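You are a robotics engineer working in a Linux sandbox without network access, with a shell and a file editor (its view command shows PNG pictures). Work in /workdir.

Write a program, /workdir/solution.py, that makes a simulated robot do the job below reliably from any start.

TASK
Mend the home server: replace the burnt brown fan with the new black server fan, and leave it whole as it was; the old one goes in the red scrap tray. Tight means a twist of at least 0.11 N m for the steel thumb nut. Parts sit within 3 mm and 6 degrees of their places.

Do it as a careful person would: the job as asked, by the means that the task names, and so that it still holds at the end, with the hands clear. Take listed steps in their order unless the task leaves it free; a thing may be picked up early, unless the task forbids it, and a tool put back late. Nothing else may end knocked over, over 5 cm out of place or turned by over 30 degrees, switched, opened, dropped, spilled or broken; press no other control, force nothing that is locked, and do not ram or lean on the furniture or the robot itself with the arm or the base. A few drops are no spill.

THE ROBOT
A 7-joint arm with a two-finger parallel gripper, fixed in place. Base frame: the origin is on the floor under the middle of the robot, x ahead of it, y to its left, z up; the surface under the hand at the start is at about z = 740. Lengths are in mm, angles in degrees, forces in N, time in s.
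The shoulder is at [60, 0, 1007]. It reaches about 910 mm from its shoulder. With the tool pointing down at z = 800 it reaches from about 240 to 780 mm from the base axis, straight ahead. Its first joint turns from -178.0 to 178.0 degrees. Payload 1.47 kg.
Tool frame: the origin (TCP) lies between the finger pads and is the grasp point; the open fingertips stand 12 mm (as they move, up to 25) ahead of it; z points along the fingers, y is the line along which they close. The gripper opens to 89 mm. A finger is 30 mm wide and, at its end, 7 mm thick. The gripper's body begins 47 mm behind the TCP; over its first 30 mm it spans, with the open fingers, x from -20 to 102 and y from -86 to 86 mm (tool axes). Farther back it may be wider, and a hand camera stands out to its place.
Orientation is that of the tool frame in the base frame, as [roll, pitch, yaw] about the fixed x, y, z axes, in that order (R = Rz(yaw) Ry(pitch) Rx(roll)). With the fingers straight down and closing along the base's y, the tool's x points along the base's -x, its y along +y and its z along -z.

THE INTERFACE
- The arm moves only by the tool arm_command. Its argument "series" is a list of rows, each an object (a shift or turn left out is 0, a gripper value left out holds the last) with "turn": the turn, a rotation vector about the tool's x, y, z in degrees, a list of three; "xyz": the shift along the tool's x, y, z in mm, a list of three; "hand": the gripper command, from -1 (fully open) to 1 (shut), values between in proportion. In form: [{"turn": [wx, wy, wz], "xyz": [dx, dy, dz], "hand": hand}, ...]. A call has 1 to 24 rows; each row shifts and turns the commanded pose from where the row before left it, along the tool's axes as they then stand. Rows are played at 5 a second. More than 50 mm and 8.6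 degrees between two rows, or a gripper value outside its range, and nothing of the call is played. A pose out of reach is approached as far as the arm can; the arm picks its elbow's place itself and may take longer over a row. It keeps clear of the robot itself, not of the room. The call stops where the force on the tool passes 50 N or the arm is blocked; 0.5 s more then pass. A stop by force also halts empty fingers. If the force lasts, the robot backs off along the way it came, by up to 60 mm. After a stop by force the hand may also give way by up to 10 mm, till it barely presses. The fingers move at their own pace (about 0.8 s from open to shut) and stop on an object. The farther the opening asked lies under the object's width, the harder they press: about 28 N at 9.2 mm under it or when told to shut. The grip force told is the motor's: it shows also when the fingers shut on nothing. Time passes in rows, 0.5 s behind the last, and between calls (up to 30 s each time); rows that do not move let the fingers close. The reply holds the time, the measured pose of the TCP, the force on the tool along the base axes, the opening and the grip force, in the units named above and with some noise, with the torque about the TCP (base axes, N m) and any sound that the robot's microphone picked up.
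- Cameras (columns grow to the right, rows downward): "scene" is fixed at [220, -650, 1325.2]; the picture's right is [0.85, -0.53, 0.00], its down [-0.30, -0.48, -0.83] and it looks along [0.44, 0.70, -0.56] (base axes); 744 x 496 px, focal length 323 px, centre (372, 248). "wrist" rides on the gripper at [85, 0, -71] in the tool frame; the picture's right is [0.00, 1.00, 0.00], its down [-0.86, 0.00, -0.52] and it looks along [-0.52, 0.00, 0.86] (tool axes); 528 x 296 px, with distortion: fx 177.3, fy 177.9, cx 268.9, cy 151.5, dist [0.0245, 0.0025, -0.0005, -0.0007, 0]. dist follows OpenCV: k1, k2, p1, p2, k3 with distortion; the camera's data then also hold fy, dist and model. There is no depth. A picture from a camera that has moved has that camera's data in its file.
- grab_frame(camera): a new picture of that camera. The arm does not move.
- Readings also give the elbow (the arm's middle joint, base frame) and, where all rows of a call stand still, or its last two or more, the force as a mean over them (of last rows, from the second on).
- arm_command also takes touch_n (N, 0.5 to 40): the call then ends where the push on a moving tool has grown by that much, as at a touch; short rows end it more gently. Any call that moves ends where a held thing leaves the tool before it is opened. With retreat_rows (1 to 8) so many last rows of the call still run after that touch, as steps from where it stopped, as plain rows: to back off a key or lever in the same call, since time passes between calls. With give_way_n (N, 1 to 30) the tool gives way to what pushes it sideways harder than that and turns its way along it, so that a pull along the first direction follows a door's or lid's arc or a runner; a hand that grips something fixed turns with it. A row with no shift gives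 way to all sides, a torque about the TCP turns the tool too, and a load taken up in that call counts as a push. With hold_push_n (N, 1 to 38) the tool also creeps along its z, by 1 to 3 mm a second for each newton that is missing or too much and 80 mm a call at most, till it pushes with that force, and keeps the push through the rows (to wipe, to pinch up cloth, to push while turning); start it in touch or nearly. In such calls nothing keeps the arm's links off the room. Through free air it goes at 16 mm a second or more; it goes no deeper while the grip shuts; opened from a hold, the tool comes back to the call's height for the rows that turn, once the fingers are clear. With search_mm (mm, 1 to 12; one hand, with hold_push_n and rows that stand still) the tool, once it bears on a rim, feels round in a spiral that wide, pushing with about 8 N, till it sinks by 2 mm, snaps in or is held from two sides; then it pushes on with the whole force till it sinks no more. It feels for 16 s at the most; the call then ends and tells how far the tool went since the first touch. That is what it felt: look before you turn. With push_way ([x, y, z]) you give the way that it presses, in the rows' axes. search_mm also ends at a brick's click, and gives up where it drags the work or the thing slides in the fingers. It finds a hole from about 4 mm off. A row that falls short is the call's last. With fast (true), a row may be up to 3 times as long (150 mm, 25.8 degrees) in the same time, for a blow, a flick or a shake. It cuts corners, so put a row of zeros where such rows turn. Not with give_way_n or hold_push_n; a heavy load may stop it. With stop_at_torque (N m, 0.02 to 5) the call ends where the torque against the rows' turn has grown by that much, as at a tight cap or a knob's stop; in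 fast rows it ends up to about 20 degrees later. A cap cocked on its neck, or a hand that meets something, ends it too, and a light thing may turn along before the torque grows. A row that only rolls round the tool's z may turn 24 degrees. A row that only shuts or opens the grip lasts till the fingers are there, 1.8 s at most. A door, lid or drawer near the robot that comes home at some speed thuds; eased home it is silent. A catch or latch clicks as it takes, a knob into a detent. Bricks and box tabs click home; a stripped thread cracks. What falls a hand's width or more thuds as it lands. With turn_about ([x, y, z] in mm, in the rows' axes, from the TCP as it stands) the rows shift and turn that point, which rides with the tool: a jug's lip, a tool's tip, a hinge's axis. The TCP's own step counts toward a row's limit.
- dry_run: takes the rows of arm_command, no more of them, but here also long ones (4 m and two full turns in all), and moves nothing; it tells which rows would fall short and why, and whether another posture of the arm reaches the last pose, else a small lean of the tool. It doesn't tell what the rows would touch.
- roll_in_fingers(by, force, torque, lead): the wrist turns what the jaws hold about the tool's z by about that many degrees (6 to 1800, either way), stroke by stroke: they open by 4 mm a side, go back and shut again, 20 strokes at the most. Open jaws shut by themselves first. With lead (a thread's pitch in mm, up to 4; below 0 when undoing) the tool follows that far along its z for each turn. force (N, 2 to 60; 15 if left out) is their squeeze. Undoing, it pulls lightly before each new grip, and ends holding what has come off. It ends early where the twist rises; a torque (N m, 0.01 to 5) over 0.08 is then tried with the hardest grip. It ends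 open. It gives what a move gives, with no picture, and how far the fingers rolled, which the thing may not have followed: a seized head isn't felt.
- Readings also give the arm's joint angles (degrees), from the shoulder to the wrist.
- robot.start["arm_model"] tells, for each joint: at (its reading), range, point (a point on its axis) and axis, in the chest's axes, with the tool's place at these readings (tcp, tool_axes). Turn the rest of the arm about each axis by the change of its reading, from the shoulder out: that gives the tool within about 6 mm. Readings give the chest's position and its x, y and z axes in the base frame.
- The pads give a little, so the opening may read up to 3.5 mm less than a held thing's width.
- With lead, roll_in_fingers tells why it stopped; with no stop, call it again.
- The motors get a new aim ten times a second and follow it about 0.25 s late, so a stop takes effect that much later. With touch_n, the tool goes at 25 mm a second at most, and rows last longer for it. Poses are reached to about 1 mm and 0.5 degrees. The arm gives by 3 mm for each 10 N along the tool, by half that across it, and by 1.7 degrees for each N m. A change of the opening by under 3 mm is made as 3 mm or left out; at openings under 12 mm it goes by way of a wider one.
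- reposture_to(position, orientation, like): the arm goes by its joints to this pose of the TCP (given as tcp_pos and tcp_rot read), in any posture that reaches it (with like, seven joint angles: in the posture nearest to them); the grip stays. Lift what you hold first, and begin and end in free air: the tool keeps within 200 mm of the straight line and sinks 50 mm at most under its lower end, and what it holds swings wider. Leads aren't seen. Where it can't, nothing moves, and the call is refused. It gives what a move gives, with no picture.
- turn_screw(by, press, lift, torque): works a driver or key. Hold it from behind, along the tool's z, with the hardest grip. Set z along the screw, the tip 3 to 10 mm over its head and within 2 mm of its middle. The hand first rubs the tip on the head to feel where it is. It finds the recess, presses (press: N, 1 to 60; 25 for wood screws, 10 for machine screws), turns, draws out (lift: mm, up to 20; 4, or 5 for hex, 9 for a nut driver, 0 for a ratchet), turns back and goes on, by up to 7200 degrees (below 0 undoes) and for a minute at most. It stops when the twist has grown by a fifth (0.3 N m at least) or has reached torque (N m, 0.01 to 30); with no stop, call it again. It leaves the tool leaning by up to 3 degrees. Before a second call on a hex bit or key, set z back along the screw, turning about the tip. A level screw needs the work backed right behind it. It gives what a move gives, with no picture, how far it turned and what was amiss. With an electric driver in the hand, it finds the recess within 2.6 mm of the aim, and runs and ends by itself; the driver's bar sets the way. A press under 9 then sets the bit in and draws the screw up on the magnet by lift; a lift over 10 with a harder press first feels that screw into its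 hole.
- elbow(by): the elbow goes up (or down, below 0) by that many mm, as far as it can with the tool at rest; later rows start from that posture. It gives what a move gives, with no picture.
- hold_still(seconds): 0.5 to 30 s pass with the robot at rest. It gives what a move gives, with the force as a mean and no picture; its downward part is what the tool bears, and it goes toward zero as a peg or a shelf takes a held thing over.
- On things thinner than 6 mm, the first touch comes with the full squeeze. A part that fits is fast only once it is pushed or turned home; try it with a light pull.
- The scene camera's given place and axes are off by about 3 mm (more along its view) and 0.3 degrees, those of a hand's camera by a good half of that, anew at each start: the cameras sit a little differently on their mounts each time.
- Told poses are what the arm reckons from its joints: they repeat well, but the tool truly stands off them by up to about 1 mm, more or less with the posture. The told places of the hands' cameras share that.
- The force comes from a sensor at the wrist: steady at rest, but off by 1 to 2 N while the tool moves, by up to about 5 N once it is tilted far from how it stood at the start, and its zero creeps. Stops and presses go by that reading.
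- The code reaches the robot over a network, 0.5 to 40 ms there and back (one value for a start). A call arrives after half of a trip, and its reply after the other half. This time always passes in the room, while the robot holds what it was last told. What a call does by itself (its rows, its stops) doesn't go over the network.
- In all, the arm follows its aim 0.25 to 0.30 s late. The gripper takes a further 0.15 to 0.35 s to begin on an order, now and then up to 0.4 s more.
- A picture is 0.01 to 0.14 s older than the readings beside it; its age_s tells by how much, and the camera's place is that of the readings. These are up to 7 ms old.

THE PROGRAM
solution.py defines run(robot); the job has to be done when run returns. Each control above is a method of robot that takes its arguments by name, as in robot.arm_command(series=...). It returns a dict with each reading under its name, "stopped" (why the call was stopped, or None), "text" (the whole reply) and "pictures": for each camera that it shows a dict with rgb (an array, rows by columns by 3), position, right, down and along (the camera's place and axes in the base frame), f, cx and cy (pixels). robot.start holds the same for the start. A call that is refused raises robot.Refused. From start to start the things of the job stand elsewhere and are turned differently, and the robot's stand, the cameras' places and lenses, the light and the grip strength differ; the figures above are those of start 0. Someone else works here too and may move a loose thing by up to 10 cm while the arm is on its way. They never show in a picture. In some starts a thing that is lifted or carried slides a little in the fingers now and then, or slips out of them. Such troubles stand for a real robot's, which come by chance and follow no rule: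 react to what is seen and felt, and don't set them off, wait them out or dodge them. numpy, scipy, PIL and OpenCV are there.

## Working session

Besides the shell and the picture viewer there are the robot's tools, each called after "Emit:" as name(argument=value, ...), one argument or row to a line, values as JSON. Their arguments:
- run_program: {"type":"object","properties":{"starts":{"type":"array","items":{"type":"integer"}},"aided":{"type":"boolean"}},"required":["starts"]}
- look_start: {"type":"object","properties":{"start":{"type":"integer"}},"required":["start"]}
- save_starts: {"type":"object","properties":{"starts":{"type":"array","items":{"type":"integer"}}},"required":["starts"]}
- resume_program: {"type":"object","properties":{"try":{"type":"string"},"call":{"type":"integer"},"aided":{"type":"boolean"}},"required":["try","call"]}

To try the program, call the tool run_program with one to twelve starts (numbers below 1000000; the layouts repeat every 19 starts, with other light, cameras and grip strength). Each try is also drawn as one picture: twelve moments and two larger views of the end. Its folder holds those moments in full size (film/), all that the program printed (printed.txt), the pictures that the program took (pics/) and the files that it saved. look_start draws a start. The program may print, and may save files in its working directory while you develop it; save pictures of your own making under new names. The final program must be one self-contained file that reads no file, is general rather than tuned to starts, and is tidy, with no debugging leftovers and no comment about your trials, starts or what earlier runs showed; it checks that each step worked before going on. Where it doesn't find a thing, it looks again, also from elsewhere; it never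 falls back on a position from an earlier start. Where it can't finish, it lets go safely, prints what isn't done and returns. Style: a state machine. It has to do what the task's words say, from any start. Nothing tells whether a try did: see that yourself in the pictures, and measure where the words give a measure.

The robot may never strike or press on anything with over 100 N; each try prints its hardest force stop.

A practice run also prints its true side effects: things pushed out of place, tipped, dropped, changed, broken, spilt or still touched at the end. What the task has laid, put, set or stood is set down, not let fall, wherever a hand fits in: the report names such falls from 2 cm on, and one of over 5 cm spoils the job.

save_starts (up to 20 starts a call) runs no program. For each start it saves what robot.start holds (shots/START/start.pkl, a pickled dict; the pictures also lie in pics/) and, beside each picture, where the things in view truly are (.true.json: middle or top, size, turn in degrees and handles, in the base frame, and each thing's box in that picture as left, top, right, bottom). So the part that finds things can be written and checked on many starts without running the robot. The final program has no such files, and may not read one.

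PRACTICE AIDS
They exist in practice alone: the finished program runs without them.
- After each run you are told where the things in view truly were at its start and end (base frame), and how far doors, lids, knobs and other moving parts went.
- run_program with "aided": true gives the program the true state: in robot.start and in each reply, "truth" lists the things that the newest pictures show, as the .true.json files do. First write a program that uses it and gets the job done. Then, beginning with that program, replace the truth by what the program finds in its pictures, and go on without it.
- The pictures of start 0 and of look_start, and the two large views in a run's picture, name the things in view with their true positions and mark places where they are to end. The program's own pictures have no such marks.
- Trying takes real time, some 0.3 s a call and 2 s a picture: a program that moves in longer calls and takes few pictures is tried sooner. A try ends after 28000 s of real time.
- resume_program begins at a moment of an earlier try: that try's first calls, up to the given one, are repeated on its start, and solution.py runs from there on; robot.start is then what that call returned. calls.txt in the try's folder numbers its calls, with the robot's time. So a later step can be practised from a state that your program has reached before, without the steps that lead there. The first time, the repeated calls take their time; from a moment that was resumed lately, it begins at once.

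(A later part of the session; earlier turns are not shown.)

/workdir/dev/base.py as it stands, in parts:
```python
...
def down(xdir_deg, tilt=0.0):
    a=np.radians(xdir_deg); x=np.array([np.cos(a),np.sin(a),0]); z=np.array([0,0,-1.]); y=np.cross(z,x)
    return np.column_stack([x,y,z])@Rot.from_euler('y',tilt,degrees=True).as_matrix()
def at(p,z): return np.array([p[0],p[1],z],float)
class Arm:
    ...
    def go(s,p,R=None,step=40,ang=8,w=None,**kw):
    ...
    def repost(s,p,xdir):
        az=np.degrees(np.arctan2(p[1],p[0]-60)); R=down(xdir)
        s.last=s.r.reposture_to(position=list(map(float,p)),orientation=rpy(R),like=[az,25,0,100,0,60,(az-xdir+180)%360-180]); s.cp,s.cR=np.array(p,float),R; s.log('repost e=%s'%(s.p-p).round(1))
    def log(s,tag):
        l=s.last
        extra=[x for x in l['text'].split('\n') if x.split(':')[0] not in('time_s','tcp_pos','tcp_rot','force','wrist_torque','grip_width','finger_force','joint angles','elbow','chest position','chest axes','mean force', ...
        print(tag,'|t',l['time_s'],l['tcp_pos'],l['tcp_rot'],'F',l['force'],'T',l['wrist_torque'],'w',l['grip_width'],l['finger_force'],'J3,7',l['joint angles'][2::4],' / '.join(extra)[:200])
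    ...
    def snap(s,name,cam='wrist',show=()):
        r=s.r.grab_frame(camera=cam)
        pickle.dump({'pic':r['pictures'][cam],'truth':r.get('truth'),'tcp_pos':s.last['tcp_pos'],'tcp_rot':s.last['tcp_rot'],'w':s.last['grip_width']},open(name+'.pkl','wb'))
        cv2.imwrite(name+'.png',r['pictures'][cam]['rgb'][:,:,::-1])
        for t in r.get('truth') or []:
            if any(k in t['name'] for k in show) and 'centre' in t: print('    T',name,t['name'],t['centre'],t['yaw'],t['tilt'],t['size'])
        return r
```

```bash
cd /workdir/runs/006*; sed -e 's/stopped in row \([0-9]*\): the force on the tool changed by.*/TOUCH\1/' -e 's/\[40.0, 28.0, 40.0\]//' -e 's/\[20.0, 20.0, 13.0\]//' printed.txt | grep -vE "^go e=.* (860|859|900|899|880|879)\.[0-9]\] \[" | grep -vE "fan \[(445|52[34])|burnt|nut \[318" | sed -e 's/J3,7 \[[^]]*\]//' | cut -c1-260
```

```text
repost e=[-0.1  0.2 -0.1] |t 570.4 [622.4, 179.2, 899.9] [179.8, 0.0, 40.8] F [0.1, -0.3, 0.2] T [0.02, 0.02, 0.01] w 88.3 0.0  
go e=[-0.2  0.9  0.5] |t 572.8 [622.3, 179.9, 810.5] [-180.0, -0.1, 40.9] F [0.1, -0.4, 0.5] T [0.04, 0.01, 0.01] w 45.6 0.1  
go e=[-0.1  0.3  0. ] |t 574.3 [622.4, 179.3, 785.0] [-180.0, 0.0, 40.9] F [0.1, -0.5, 0.2] T [0.06, 0.01, 0.01] w 45.6 0.1  
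grip 0 |t 576.2 [622.4, 179.3, 785.0] [-180.0, 0.0, 40.9] F [0.1, -0.4, 0.3] T [0.05, 0.03, 0.01] w 28.0 28.0  
    T g3 black server fan [444.0, 408.0, 765.0] -41.0 0 
    T g3 black server fan [484.0, 375.0, 835.0] -41.0 0 
    T g3 blue fan bar [717.0, 199.0, 748.0] -41.0 0 [204.0, 14.0, 17.0]
FAN 1.5 0
go e=[ 0.3 -0.2  0.3] |t 582.1 [485.8, 372.6, 810.3] [-179.9, 0.0, -40.6] F [-0.1, -0.4, -0.2] T [0.05, -0.02, 0.01] w 28.0 28.1  
go e=[ 0.4  0.4 24. ] |t 584.2 [485.9, 373.2, 804.0] [180.0, 0.0, -40.6] F [0.0, -0.2, 0.7] T [-0.01, 0.01, 0.0] w 28.0 27.6  TOUCH8
  search |t 589.0 [483.5, 374.5, 790.1] [179.8, 0.2, -40.8] F [0.5, -1.1, 0.2] T [0.0, 0.0, 0.0] w 28.0 27.8  the tool went since the first touch: [-2.3, 1.1, -14.0] / stopped in row 4: it sank and bears again, or is held from two sides; the commanded pose is 
      ['stopped in row 4: it sank and bears again, or is held from two sides; the commanded pose is now the measured one']
    T g4 black server fan [444.0, 408.0, 765.0] -41.0 0 
    T g4 black server fan [484.0, 375.0, 765.0] -41.0 0 
    T g4 blue fan bar [717.0, 199.0, 748.0] -41.0 0 [204.0, 14.0, 17.0]
go e=[0.3 0.3 0.2] |t 591.5 [483.8, 374.8, 815.2] [179.8, 0.2, -40.8] F [0.2, -0.5, -0.4] T [0.06, 0.03, 0.01] w 28.0 27.8  
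FAN 0 1.5
go e=[0.7 0.2 0.6] |t 592.2 [486.0, 375.1, 810.6] [179.8, 0.2, -40.8] F [0.1, -0.4, -0.3] T [0.06, 0.0, 0.01] w 28.0 27.2  
go e=[ 0.8  0.3 24.1] |t 594.5 [486.1, 375.2, 804.1] [179.8, 0.2, -40.8] F [-0.3, -0.4, 0.8] T [0.03, -0.01, 0.01] w 28.0 28.5  TOUCH9
  search |t 601.2 [484.0, 373.2, 790.4] [179.7, 0.2, -41.4] F [0.0, 0.6, -0.1] T [0.04, -0.01, 0.02] w 28.0 28.1  the tool went since the first touch: [-2.2, -2.0, -13.9] / stopped in row 4: it sank and bears again, or is held from two sides; the commanded pos
      ['stopped in row 4: it sank and bears again, or is held from two sides; the commanded pose is now the measured one']
    T g4 black server fan [444.0, 408.0, 765.0] -41.0 0 
    T g4 black server fan [484.0, 374.0, 765.0] -41.0 0 
    T g4 blue fan bar [717.0, 199.0, 748.0] -41.0 0 [204.0, 14.0, 17.0]
go e=[ 0.4  0.  -0.8] |t 603.6 [484.4, 373.2, 814.2] [179.7, 0.2, -41.4] F [0.1, -0.3, -0.5] T [0.04, 0.01, 0.01] w 28.0 28.2  
FAN -3 0
go e=[ 0.4 -0.  -0.5] |t 604.4 [482.5, 375.7, 809.5] [179.8, 0.2, -41.4] F [0.2, -0.1, -0.4] T [0.01, 0.03, 0.01] w 28.0 28.0  
go e=[ 0.9  0.3 24.2] |t 606.4 [483.0, 376.0, 804.2] [179.7, 0.2, -41.4] F [-0.1, -0.3, 0.5] T [0.04, 0.01, 0.01] w 28.0 28.0  TOUCH7
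  search |t 612.4 [484.0, 373.5, 790.1] [179.7, -0.1, -40.9] F [-0.2, -0.3, 0.4] T [0.05, 0.01, 0.01] w 28.0 27.9  the tool went since the first touch: [1.1, -2.4, -13.8] / stopped in row 4: it sank and bears again, or is held from two sides; the commanded pos
      ['stopped in row 4: it sank and bears again, or is held from two sides; the commanded pose is now the measured one']
    T g4 black server fan [444.0, 408.0, 765.0] -41.0 0 
    T g4 black server fan [484.0, 374.0, 765.0] -41.0 0 
    T g4 blue fan bar [717.0, 199.0, 748.0] -41.0 0 [204.0, 14.0, 17.0]
go e=[ 0.2  0.2 -0.4] |t 614.8 [484.2, 373.7, 814.6] [179.8, -0.2, -40.9] F [0.0, -0.3, -0.6] T [0.03, 0.01, 0.01] w 28.0 27.6  
FAN 0 -3
go e=[0.6 0.7 0.2] |t 615.6 [483.0, 372.2, 810.2] [179.8, -0.2, -40.9] F [0.1, -0.2, -0.4] T [0.02, 0.0, 0.01] w 28.0 28.1  
go e=[ 0.8  1.6 10.2] |t 619.6 [483.2, 373.1, 790.2] [-179.9, -0.1, -40.9] F [2.2, 1.9, 0.3] T [0.12, -0.02, 0.03] w 28.0 28.5  TOUCH17
    T g4 black server fan [444.0, 408.0, 765.0] -41.0 0 
    T g4 black server fan [484.0, 374.0, 765.0] -41.0 0 
    T g4 blue fan bar [717.0, 199.0, 748.0] -41.0 0 [204.0, 14.0, 17.0]
go e=[1.6 2.1 9.7] |t 622.5 [484.0, 373.6, 789.7] [-180.0, 0.0, -40.9] F [-2.1, -3.0, 17.0] T [-0.06, 0.47, 0.07] w 28.0 27.6  
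grip 45 |t 624.5 [483.5, 373.2, 789.6] [-180.0, 0.1, -40.9] F [0.1, -0.2, 0.1] T [0.02, 0.01, 0.01] w 44.8 0.1  
    T g5 black server fan [444.0, 408.0, 765.0] -41.0 0 
    T g5 black server fan [484.0, 374.0, 765.0] -41.0 0 
    T g5 blue fan bar [717.0, 199.0, 748.0] -41.0 0 [204.0, 14.0, 17.0]
repost e=[-0.5  0.2  0.4] |t 630.0 [483.9, 374.0, 900.4] [179.9, -0.1, 139.2] F [0.1, -0.3, 0.1] T [0.04, 0.0, 0.01] w 44.8 0.2  
go e=[0.1 0.9 0.1] |t 634.0 [716.1, 199.8, 790.1] [-180.0, -0.1, 139.2] F [0.2, -0.1, 0.2] T [0.01, 0.02, 0.01] w 30.1 0.1  
go e=[0.  0.3 0.6] |t 636.7 [716.0, 199.2, 771.1] [179.9, -0.1, 139.2] F [0.0, -0.2, 0.2] T [0.02, 0.0, 0.01] w 30.1 0.1  
grip 0 |t 638.1 [716.0, 199.2, 771.1] [179.9, -0.1, 139.2] F [0.1, -0.1, 0.1] T [0.02, 0.01, 0.01] w 12.0 27.8  
go e=[-0.1  0.2  1.3] |t 639.4 [715.9, 199.1, 861.3] [179.8, -0.1, 139.2] F [0.0, -0.2, 0.0] T [0.02, 0.0, 0.01] w 12.0 27.7  
    T k0 blue fan bar [485.0, 374.0, 837.0] -41.0 0 [204.0, 14.0, 17.0]
BAR 1.5 0 0
go e=[ 0.1  0.3 -0.1] |t 643.0 [485.6, 373.1, 834.9] [179.9, -0.1, 139.2] F [0.4, 0.0, -0.1] T [-0.01, 0.04, 0.01] w 12.0 28.1  
go e=[ 0.5 -0.1 26.5] |t 644.8 [486.0, 372.7, 831.5] [179.9, -0.1, 139.2] F [0.0, -0.2, 0.1] T [0.02, -0.01, 0.01] w 12.0 28.0  TOUCH6
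  search |t 651.7 [483.2, 373.4, 815.8] [179.6, 0.0, 139.1] F [-0.3, -0.2, 1.0] T [-0.01, 0.0, 0.01] w 12.0 27.9  the tool went since the first touch: [-3.2, 0.6, -15.6] / stopped in row 4: it sank and bears again, or is held from two sides; the commanded pose
      ['stopped in row 4: it sank and bears again, or is held from two sides; the commanded pose is now the measured one']
    T k2 blue fan bar [484.0, 374.0, 794.0] -41.0 0 [204.0, 14.0, 17.0]
go e=[0.4 0.3 0. ] |t 654.1 [483.6, 373.7, 840.0] [179.6, 0.0, 139.1] F [-0.1, -0.1, -0.5] T [0.0, -0.02, 0.01] w 12.0 28.0  
BAR 0 2 0
go e=[ 0.   0.5 -0.8] |t 654.9 [485.7, 375.8, 834.2] [179.6, 0.0, 139.2] F [-0.1, -0.1, -0.2] T [0.01, -0.01, 0.01] w 12.0 27.6  
go e=[ 0.6  0.9 26.4] |t 656.7 [486.3, 376.2, 831.4] [179.6, 0.0, 139.1] F [0.0, 0.0, 0.2] T [-0.02, -0.02, 0.01] w 12.0 28.0  TOUCH6
  search |t 662.8 [482.5, 375.2, 815.8] [179.7, 0.2, 139.1] F [0.3, -0.3, 0.7] T [0.0, 0.0, 0.01] w 12.0 28.2  the tool went since the first touch: [-3.8, -1.1, -15.7] / stopped in row 4: it sank and bears again, or is held from two sides; the commanded pose i
      ['stopped in row 4: it sank and bears again, or is held from two sides; the commanded pose is now the measured one']
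    T k2 blue fan bar [484.0, 375.0, 794.0] -41.0 0 [204.0, 14.0, 17.0]
go e=[ 0.   0.3 -0.3] |t 665.3 [482.5, 375.5, 839.7] [179.7, 0.2, 139.1] F [-0.2, -0.1, -0.2] T [0.0, -0.03, 0.0] w 12.0 28.5  
BAR 0 0 1.3
go e=[ 0.1  0.4 -0.2] |t 666.0 [484.5, 374.2, 834.8] [179.7, 0.2, 140.4] F [-0.1, 0.0, -0.2] T [-0.01, -0.02, 0.0] w 12.0 28.0  
go e=[ 0.4  0.6 26.2] |t 667.9 [484.8, 374.4, 831.2] [179.7, 0.3, 140.4] F [-0.2, 0.0, 0.5] T [-0.04, -0.05, 0.01] w 12.0 27.5  TOUCH6
  search |t 672.5 [482.5, 377.3, 823.4] [180.0, 4.8, 140.5] F [0.0, -0.1, -0.2] T [0.01, -0.01, 0.01] w 12.0 27.9  the tool went since the first touch: [-2.3, 2.0, -7.7] / stopped in row 4: it sank and bears again, or is held from two sides; the commanded pose
      ['stopped in row 4: it sank and bears again, or is held from two sides; the commanded pose is now the measured one']
    T k2 blue fan bar [485.0, 376.0, 801.0] -39.0 5 [204.0, 14.0, 17.0]
go e=[-1.   0.4 -0.7] |t 674.3 [481.5, 377.7, 839.3] [-180.0, 4.8, 140.6] F [-0.4, -0.2, -0.2] T [0.02, -0.05, 0.01] w 12.0 27.8  
BAR 0 0 0
go e=[-2.2  2.8  0.3] |t 675.1 [482.1, 376.5, 835.3] [179.9, 4.5, 139.3] F [-2.3, 1.5, 0.2] T [0.11, 0.11, 0.03] w 12.0 28.0  
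go e=[-2.2  2.4 18.4] |t 677.9 [482.1, 376.2, 823.4] [180.0, 4.5, 139.3] F [-0.9, 0.1, 0.0] T [0.02, -0.02, -0.03] w 12.0 28.2  TOUCH11
  search |t 681.5 [483.2, 375.2, 815.4] [179.9, 1.0, 139.2] F [-0.2, -0.1, 0.1] T [0.02, -0.01, 0.01] w 12.0 27.6  the tool went since the first touch: [1.2, -1.3, -7.6] / stopped in row 4: it sank and bears again, or is held from two sides; the commanded pose
      ['stopped in row 4: it sank and bears again, or is held from two sides; the commanded pose is now the measured one']
    T k2 blue fan bar [485.0, 375.0, 793.0] -41.0 0 [204.0, 14.0, 17.0]
grip 30 |t 682.8 [483.3, 375.2, 815.3] [179.9, 1.0, 139.2] F [-0.1, -0.1, 0.2] T [0.01, -0.02, 0.01] w 30.1 0.0  
    T k3 blue fan bar [485.0, 375.0, 793.0] -41.0 0 [204.0, 14.0, 17.0]
go e=[ 0.   0.  -3.1] |t 685.4 [357.8, 496.8, 856.9] [179.8, 1.2, 139.1] F [0.1, -0.2, 0.1] T [0.02, -0.01, 0.01] w 36.0 0.1  
go e=[ 0.8  0.1 -3. ] |t 686.4 [358.6, 496.9, 787.0] [179.8, 1.1, 139.2] F [-0.2, 0.1, 0.7] T [0.0, -0.03, 0.01] w 36.0 0.1  
go e=[ 0.9  0.1 -1.7] |t 688.5 [358.7, 496.9, 764.8] [179.8, 1.0, 139.2] F [-0.6, -0.8, 2.5] T [-0.05, 0.04, 0.02] w 36.0 0.8  
grip 0 |t 689.7 [358.5, 497.1, 765.6] [179.9, 0.9, 139.3] F [-1.0, -0.8, 3.7] T [0.01, 0.06, 0.03] w 19.5 28.0  
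go e=[-0.9  0.1 -3. ] |t 690.9 [356.9, 496.9, 857.0] [179.9, 1.0, 139.2] F [-0.3, -0.1, -0.1] T [0.0, -0.05, 0.01] w 19.5 27.7  
go e=[-1.   0.5 -1.7] |t 692.1 [415.2, 433.1, 858.3] [179.8, 0.9, 139.3] F [-0.4, 0.4, -0.1] T [-0.05, -0.05, 0.01] w 19.5 28.1  
    T m1 steel thumb nut [415.0, 434.0, 837.0] 15.0 2 
NUT 1.5 0
go e=[ 0.2  0.5 -0.6] |t 693.3 [417.6, 432.1, 832.4] [179.8, 1.0, 139.2] F [-0.3, -0.1, 0.0] T [0.02, -0.04, 0.02] w 19.5 28.0  
go e=[-0.8  0.1 15. ] |t 696.0 [416.6, 431.7, 820.0] [179.9, 1.0, 139.2] F [-0.9, -0.2, 0.4] T [0.02, -0.02, 0.03] w 19.5 27.7  TOUCH10
    T m2 steel thumb nut [416.0, 433.0, 799.0] 17.0 0 
go e=[0.  0.2 0.5] |t 698.0 [417.4, 431.8, 840.5] [179.8, 1.0, 139.2] F [-0.3, -0.1, -0.1] T [0.01, -0.04, 0.01] w 19.2 28.1  
NUT 0 -3
go e=[-0.2  0.3  0.1] |t 698.8 [414.1, 430.6, 833.1] [179.8, 1.0, 139.3] F [-0.1, -0.1, 0.1] T [0.02, -0.02, 0.01] w 19.2 28.6  
go e=[-0.3  0.4 23.1] |t 700.6 [414.0, 430.7, 828.1] [179.9, 1.0, 139.2] F [-0.4, -0.4, 0.6] T [0.02, -0.04, 0.02] w 19.2 27.9  TOUCH7
  search |t 706.9 [416.3, 431.1, 819.8] [178.7, -0.7, 139.3] F [-0.5, -0.3, 1.2] T [0.0, -0.05, 0.02] w 18.9 28.0  the tool went since the first touch: [1.8, 0.0, -8.2] / stopped in row 4: it sank and bears again, or is held from two sides; the commanded pose 
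      ['stopped in row 4: it sank and bears again, or is held from two sides; the commanded pose is now the measured one']
    T m2 steel thumb nut [416.0, 433.0, 800.0] 28.0 5 
go e=[-0.1  0.   0. ] |t 708.9 [416.2, 431.1, 840.0] [178.7, -0.7, 139.4] F [-0.4, -0.2, -0.1] T [0.03, -0.06, 0.0] w 18.9 28.4  
NUT 0 0
go e=[0.2 0.3 0.5] |t 709.7 [416.4, 432.9, 833.5] [178.7, -0.7, 139.4] F [-0.4, -0.2, -0.1] T [0.02, -0.05, 0.01] w 18.9 27.9  
go e=[-0.3 -0.3 21.7] |t 711.5 [415.9, 432.3, 826.7] [178.7, -0.7, 139.3] F [-0.5, -0.7, 0.2] T [0.02, -0.02, 0.02] w 18.9 28.1  TOUCH7
  search |t 714.3 [415.8, 430.7, 819.3] [178.7, -0.8, 139.4] F [0.8, 0.4, 0.9] T [0.02, -0.04, 0.02] w 18.9 27.9  the tool went since the first touch: [-0.3, -1.8, -7.4] / stopped in row 4: it sank and bears again, or is held from two sides; the commanded pose
      ['stopped in row 4: it sank and bears again, or is held from two sides; the commanded pose is now the measured one']
    T m2 steel thumb nut [415.0, 433.0, 799.0] 28.0 0 
grip 14 |t 715.7 [415.8, 430.7, 819.3] [178.8, -0.8, 139.4] F [0.3, 0.1, 0.7] T [-0.01, -0.02, 0.03] w 18.9 17.4  
  roll 200 |t 718.1 [414.7, 431.9, 818.7] [-178.9, 1.4, -60.8] F [-2.2, 2.9, -2.3] T [0.06, -0.02, 0.02] w 18.4 17.1  
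    T m3 steel thumb nut [415.0, 433.0, 799.0] -173.0 0 
grip 30 |t 719.7 [414.7, 431.9, 818.7] [-178.9, 1.4, -61.1] F [-0.2, -0.2, 0.2] T [0.02, -0.03, 0.0] w 30.1 0.1  
  roll -200 |t 722.2 [415.8, 430.8, 819.1] [178.7, -0.8, 139.7] F [-0.2, -0.2, 0.0] T [0.02, -0.03, 0.01] w 30.1 0.1  
grip 14 |t 724.2 [415.8, 430.6, 819.0] [178.7, -0.8, 139.2] F [-0.2, -0.2, 0.2] T [0.0, -0.02, 0.01] w 20.0 16.3  
  roll 200 |t 726.5 [414.8, 431.8, 818.7] [-178.9, 1.3, -60.7] F [-2.3, 2.7, 0.2] T [0.06, 0.04, 0.03] w 20.0 16.1  
    T m3 steel thumb nut [415.0, 433.0, 798.0] -12.0 0 
grip 30 |t 727.8 [416.2, 430.6, 819.7] [-178.8, 1.3, -60.7] F [-0.2, -0.1, 0.2] T [0.01, -0.04, 0.01] w 30.4 0.1  
  roll -200 |t 730.3 [415.9, 431.1, 819.3] [178.5, -0.8, 139.4] F [-0.1, -0.2, 0.2] T [0.03, -0.02, 0.0] w 30.4 0.1  
grip 14 |t 732.2 [415.9, 430.4, 818.8] [178.7, -0.8, 139.3] F [-0.1, -0.1, 0.1] T [-0.02, 0.01, 0.03] w 19.2 16.3  
  roll 200 |t 734.5 [414.7, 431.9, 818.4] [-179.1, 1.1, -60.9] F [-2.2, 2.4, 0.1] T [0.08, 0.05, 0.03] w 18.4 15.1  
    T m3 steel thumb nut [415.0, 433.0, 798.0] 142.0 0 
grip 30 |t 736.2 [415.6, 430.7, 819.7] [-179.0, 1.2, -60.7] F [-0.1, -0.2, 0.2] T [0.02, -0.02, 0.02] w 30.1 0.1  
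  roll -200 |t 738.8 [415.3, 430.8, 819.1] [178.7, -0.7, 139.5] F [-0.4, -0.3, -0.2] T [0.02, -0.05, 0.02] w 30.1 0.0  
grip 14 |t 740.5 [415.9, 430.6, 819.2] [178.7, -0.7, 139.6] F [0.0, 0.0, 0.3] T [0.0, -0.02, 0.02] w 20.0 16.9  
  roll 200 |t 742.9 [414.5, 432.1, 818.7] [-179.0, 1.3, -60.8] F [-1.2, 2.7, 0.0] T [0.1, 0.05, 0.03] w 20.0 16.5  
    T m3 steel thumb nut [415.0, 432.0, 797.0] -56.0 0 
grip 30 |t 744.1 [415.9, 430.9, 819.8] [-179.0, 1.3, -60.8] F [-0.1, -0.1, 0.0] T [0.01, -0.02, 0.01] w 30.1 0.1  
  roll -200 |t 746.5 [415.9, 430.9, 819.0] [178.8, -0.6, 139.5] F [-0.1, 0.0, 0.2] T [-0.01, -0.01, 0.01] w 30.1 0.1  
grip 14 |t 748.4 [415.8, 430.8, 819.0] [178.8, -0.7, 139.5] F [-0.1, -0.1, 0.1] T [-0.01, -0.01, 0.03] w 19.2 16.3  
  roll 200 |t 750.8 [414.8, 431.6, 818.6] [-179.0, 1.2, -60.9] F [-1.4, 2.5, 0.1] T [0.07, 0.05, 0.02] w 18.4 15.1  
    T m3 steel thumb nut [415.0, 432.0, 797.0] 97.0 0 
grip 30 |t 752.0 [415.7, 431.0, 819.8] [-179.0, 1.2, -60.9] F [-0.1, -0.2, 0.1] T [0.01, -0.01, 0.01] w 30.1 0.1  
  roll -200 |t 754.4 [415.9, 430.6, 819.0] [178.7, -0.6, 139.5] F [-0.2, -0.6, -0.1] T [0.06, -0.02, 0.02] w 30.1 0.1  
grip 14 |t 756.3 [415.9, 430.4, 818.9] [178.8, -0.6, 139.5] F [0.1, 0.0, 0.2] T [-0.02, 0.01, 0.02] w 20.0 16.6  
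  roll 200 |t 758.7 [414.7, 432.0, 818.6] [-179.1, 1.3, -60.9] F [-2.5, 2.0, 0.0] T [0.05, 0.06, 0.03] w 20.0 16.5  
    T m3 steel thumb nut [415.0, 432.0, 796.0] -102.0 0 
grip 30 |t 759.9 [416.2, 430.7, 819.7] [-179.0, 1.3, -60.5] F [-0.1, -0.2, 0.1] T [0.02, -0.02, 0.01] w 30.1 0.2  
  roll -200 |t 762.3 [415.4, 431.0, 819.9] [178.6, -0.6, 139.7] F [-0.1, 0.0, -0.1] T [-0.01, -0.01, 0.01] w 30.1 0.0  
grip 14 |t 764.2 [415.5, 430.6, 819.8] [178.6, -0.6, 139.4] F [-0.1, -0.1, 0.2] T [-0.01, 0.01, 0.02] w 19.2 16.5  
  roll 200 |t 766.6 [415.0, 431.4, 819.1] [-178.9, 1.3, -60.7] F [-2.5, 1.6, 0.1] T [0.08, 0.1, 0.04] w 18.4 15.2  
    T m3 steel thumb nut [415.0, 432.0, 796.0] 53.0 0 
grip 30 |t 767.8 [415.8, 430.6, 818.8] [-178.9, 1.3, -60.7] F [-0.2, -0.2, 0.1] T [0.03, -0.03, 0.01] w 30.1 0.1  
  roll -200 |t 770.3 [415.5, 430.7, 818.9] [178.5, -0.6, 139.6] F [-0.2, -0.1, 0.0] T [0.01, -0.02, 0.02] w 30.1 0.0  
grip 14 |t 772.0 [415.5, 430.8, 818.8] [178.6, -0.7, 139.5] F [-0.1, -0.3, 0.2] T [0.02, 0.0, 0.01] w 20.0 16.6  
  roll 200 |t 774.4 [414.7, 431.5, 818.7] [-179.0, 1.3, -60.7] F [-2.3, 3.0, 0.0] T [0.09, 0.08, 0.02] w 20.0 16.2  
    T m3 steel thumb nut [415.0, 432.0, 795.0] -146.0 0 
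grip 30 |t 775.6 [416.3, 430.5, 818.9] [-179.0, 1.3, -60.8] F [-0.2, -0.3, 0.1] T [0.03, -0.02, 0.02] w 30.1 0.0  
  roll -200 |t 778.1 [415.8, 430.6, 818.8] [178.6, -0.9, 139.5] F [0.0, -0.3, -0.1] T [0.03, -0.01, 0.01] w 30.1 0.1  
grip 14 |t 779.9 [416.3, 430.4, 818.9] [178.6, -0.9, 139.5] F [-0.2, -0.1, 0.1] T [0.0, -0.03, 0.03] w 19.2 16.5  
  roll 200 |t 782.3 [414.7, 431.8, 818.3] [-178.9, 1.1, -60.8] F [-1.8, 2.2, 0.0] T [0.02, 0.01, 0.03] w 18.4 15.1  
    T m3 steel thumb nut [415.0, 432.0, 795.0] 7.0 0 
grip 30 |t 783.5 [415.5, 430.9, 819.4] [-178.9, 1.2, -60.7] F [0.0, -0.2, -0.1] T [0.02, 0.01, 0.02] w 30.1 0.1  
  roll -200 |t 785.9 [415.3, 431.1, 818.8] [178.6, -0.9, 139.6] F [0.1, -0.1, 0.0] T [0.03, 0.03, 0.01] w 30.1 0.1  
grip 14 |t 787.9 [415.6, 430.7, 818.9] [178.7, -0.9, 139.5] F [0.0, -0.3, -0.1] T [0.02, 0.01, 0.02] w 20.0 16.8  
  roll 200 |t 790.4 [414.9, 431.7, 818.7] [-179.1, 1.3, -61.0] F [-2.2, 1.7, 0.0] T [0.04, 0.05, 0.04] w 20.0 16.1  
    T m3 steel thumb nut [415.0, 432.0, 794.0] 168.0 0 
grip 30 |t 791.6 [415.9, 430.3, 819.0] [-179.1, 1.4, -60.5] F [0.0, -0.1, 0.0] T [0.01, 0.01, 0.01] w 30.1 0.1  
  roll -200 |t 794.0 [415.6, 430.6, 818.4] [178.9, -0.8, 139.5] F [-0.1, -0.1, -0.1] T [-0.01, 0.0, 0.01] w 30.1 0.0  
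grip 14 |t 795.9 [415.9, 430.6, 818.6] [178.9, -0.8, 139.4] F [0.1, -0.2, 0.0] T [0.03, 0.02, 0.02] w 19.2 16.5  
  roll 200 |t 798.5 [415.6, 430.9, 818.3] [-179.0, 1.2, -49.9] F [-1.1, -1.0, 0.0] T [0.03, 0.09, -0.06] w 18.4 15.7  stopped in row 9: the torque grew by the amount asked; the commanded pose is now the measured one
    T m3 steel thumb nut [415.0, 432.0, 794.0] -28.0 0 
grip 0 |t 799.5 [415.5, 430.9, 818.3] [-179.0, 1.1, -49.4] F [1.7, -1.9, 0.0] T [-0.02, 0.02, -0.01] w 18.4 27.4  
  tighten 0.05 |t 800.3 [415.4, 431.0, 818.3] [-179.0, 1.0, -49.7] F [1.0, -1.2, -0.1] T [0.03, 0.04, -0.04] w 18.4 28.1  stopped in row 2: the torque grew by the amount asked; the commanded pose is now the measured one
    T m4 steel thumb nut [415.0, 432.0, 794.0] -27.0 0 
grip 0 |t 801.1 [415.5, 431.0, 818.3] [-179.0, 1.0, -49.6] F [0.6, -0.7, 0.0] T [-0.01, 0.05, 0.0] w 18.4 27.9  
  tighten 0.05 |t 802.0 [415.5, 431.0, 818.3] [-179.1, 1.0, -50.0] F [0.4, -0.3, 0.0] T [-0.02, 0.03, -0.02] w 18.4 28.2  stopped in row 2: the torque grew by the amount asked; the commanded pose is now the measured one
    T m4 steel thumb nut [415.0, 432.0, 794.0] -27.0 0 
grip 0 |t 802.8 [415.5, 431.0, 818.3] [-179.1, 1.0, -49.9] F [0.3, -0.2, 0.0] T [0.01, 0.04, 0.01] w 18.4 27.7  
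  tighten 0.1 |t 803.7 [415.4, 431.0, 818.3] [-179.1, 0.9, -50.5] F [0.2, -0.1, 0.0] T [0.0, 0.04, -0.05] w 18.4 28.0  stopped in row 2: the torque grew by the amount asked; the commanded pose is now the measured one
    T m4 steel thumb nut [415.0, 432.0, 794.0] -28.0 0 
grip 0 |t 804.6 [415.5, 431.0, 818.3] [-179.1, 1.0, -50.4] F [0.2, -0.2, -0.1] T [-0.01, 0.02, 0.01] w 18.4 27.4  
  tighten 0.1 |t 805.5 [415.4, 431.1, 818.3] [-179.1, 0.9, -50.8] F [0.2, -0.3, 0.1] T [0.0, 0.02, 0.04] w 18.4 28.0  stopped in row 2: the torque grew by the amount asked; the commanded pose is now the measured one
    T m4 steel thumb nut [415.0, 432.0, 794.0] -28.0 0 
grip 0 |t 806.3 [415.4, 431.1, 818.3] [-179.1, 0.9, -50.8] F [0.3, -0.2, -0.1] T [0.03, 0.02, 0.03] w 18.4 27.8  
  tighten 0.2 |t 809.9 [415.3, 431.0, 818.3] [-179.3, 1.0, -65.1] F [-0.1, -0.1, 0.0] T [-0.02, 0.04, -0.03] w 18.9 28.0  stopped in row 8: the torque grew by the amount asked; the commanded pose is now the measured one
    T m4 steel thumb nut [415.0, 432.0, 794.0] -41.0 0 
grip 0 |t 810.7 [415.3, 431.0, 818.3] [-179.3, 1.0, -65.0] F [0.0, 0.0, -0.1] T [-0.01, 0.01, 0.0] w 18.9 27.9  
  tighten 0.3 |t 813.1 [415.2, 431.1, 818.3] [-179.4, 0.9, -72.6] F [0.2, -0.2, 0.0] T [0.03, 0.06, -0.03] w 18.9 27.6  stopped in row 6: the torque grew by the amount asked; the commanded pose is now the measured one
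    T m4 steel thumb nut [415.0, 432.0, 794.0] -48.0 0 
grip 36 |t 814.3 [415.2, 431.1, 818.3] [-179.4, 0.9, -72.4] F [0.2, 0.0, -0.1] T [0.0, 0.03, 0.01] w 36.0 0.1  
```

```bash
cd /workdir
cat dev/base.py > solution.py; cat >> solution.py <<'E'
def run(robot):
    a=Arm(robot)
    T=robot.start['truth']
    bar=[t for t in T if t['name']=='blue fan bar'][0]
    c=np.array(bar['centre']); yaw=bar['yaw']
    u=np.array([np.cos(np.radians(yaw)),np.sin(np.radians(yaw)),0]); v=np.array([-u[1],u[0],0])
    def look(name,p,xd=None,**kw):
        a.go(p,None if xd is None else down(xd),**kw); a.last=robot.arm_command(series=[{'xyz':[0,0,0]}]); a.log(name); return a.snap(name)
    az=np.degrees(np.arctan2(c[1],c[0]-60)); rad=np.array([np.cos(np.radians(az)),np.sin(np.radians(az)),0])
    a.go(at(a.p,1090))
    a.repost(at(c-rad*60,1080),az+90); r=look('o0',a.cp); T=T+r['truth']
    r=look('o1',at(c-rad*60+u*200,1060),az+70); T=T+r['truth']
    r=look('o2',at(c-rad*60-u*150,1060),az+105); T=T+r['truth']
    look('c0',at(c,900),yaw+180)
    look('c1',at(c-u*90,850)); look('c2',at(c,850)); look('c3',at(c+u*90,850))
    a.go(at(c,880),down(yaw+135)); look('c4',at(c,880),yaw+90)
    look('c5',at(c,900),yaw); look('c6',at(c+u*90,850)); look('c7',at(c,850)); look('c8',at(c-u*90,850))
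    a.go(at(c-u*90,835),w=0); a.go(at(c-u*90,815),step=1.5,touch_n=3)
    a.go(at(c-u*90,850),w=88); a.go(at(c,900),down(yaw+90)); look('c9',at(c+u*2+v*1,900),yaw+180.5)
    f=[t for t in T if t['name']=='black server fan' and t['centre'][2]<762][0]
    fc=np.array(f['centre']); print('fan',f)
    faz=np.degrees(np.arctan2(fc[1],fc[0]-60)); frad=np.array([np.cos(np.radians(faz)),np.sin(np.radians(faz)),0])
    a.go(at(fc-frad*150,900),down(faz+120)); look('f0',at(fc,880),w=46); look('f1',at(fc,830)); a.go(at(fc,900)); a.go(at(fc-frad*150,900))
    t=[t for t in T if t['name']=='red scrap tray' and 'top' in t][0]; print('tray',t)
    tc=np.array(t['top']); taz=np.degrees(np.arctan2(tc[1],tc[0]-60))
    look('t0',at(tc,880),taz+90)
    a.go(at(c,950))
E
```

```text
(no output)
```

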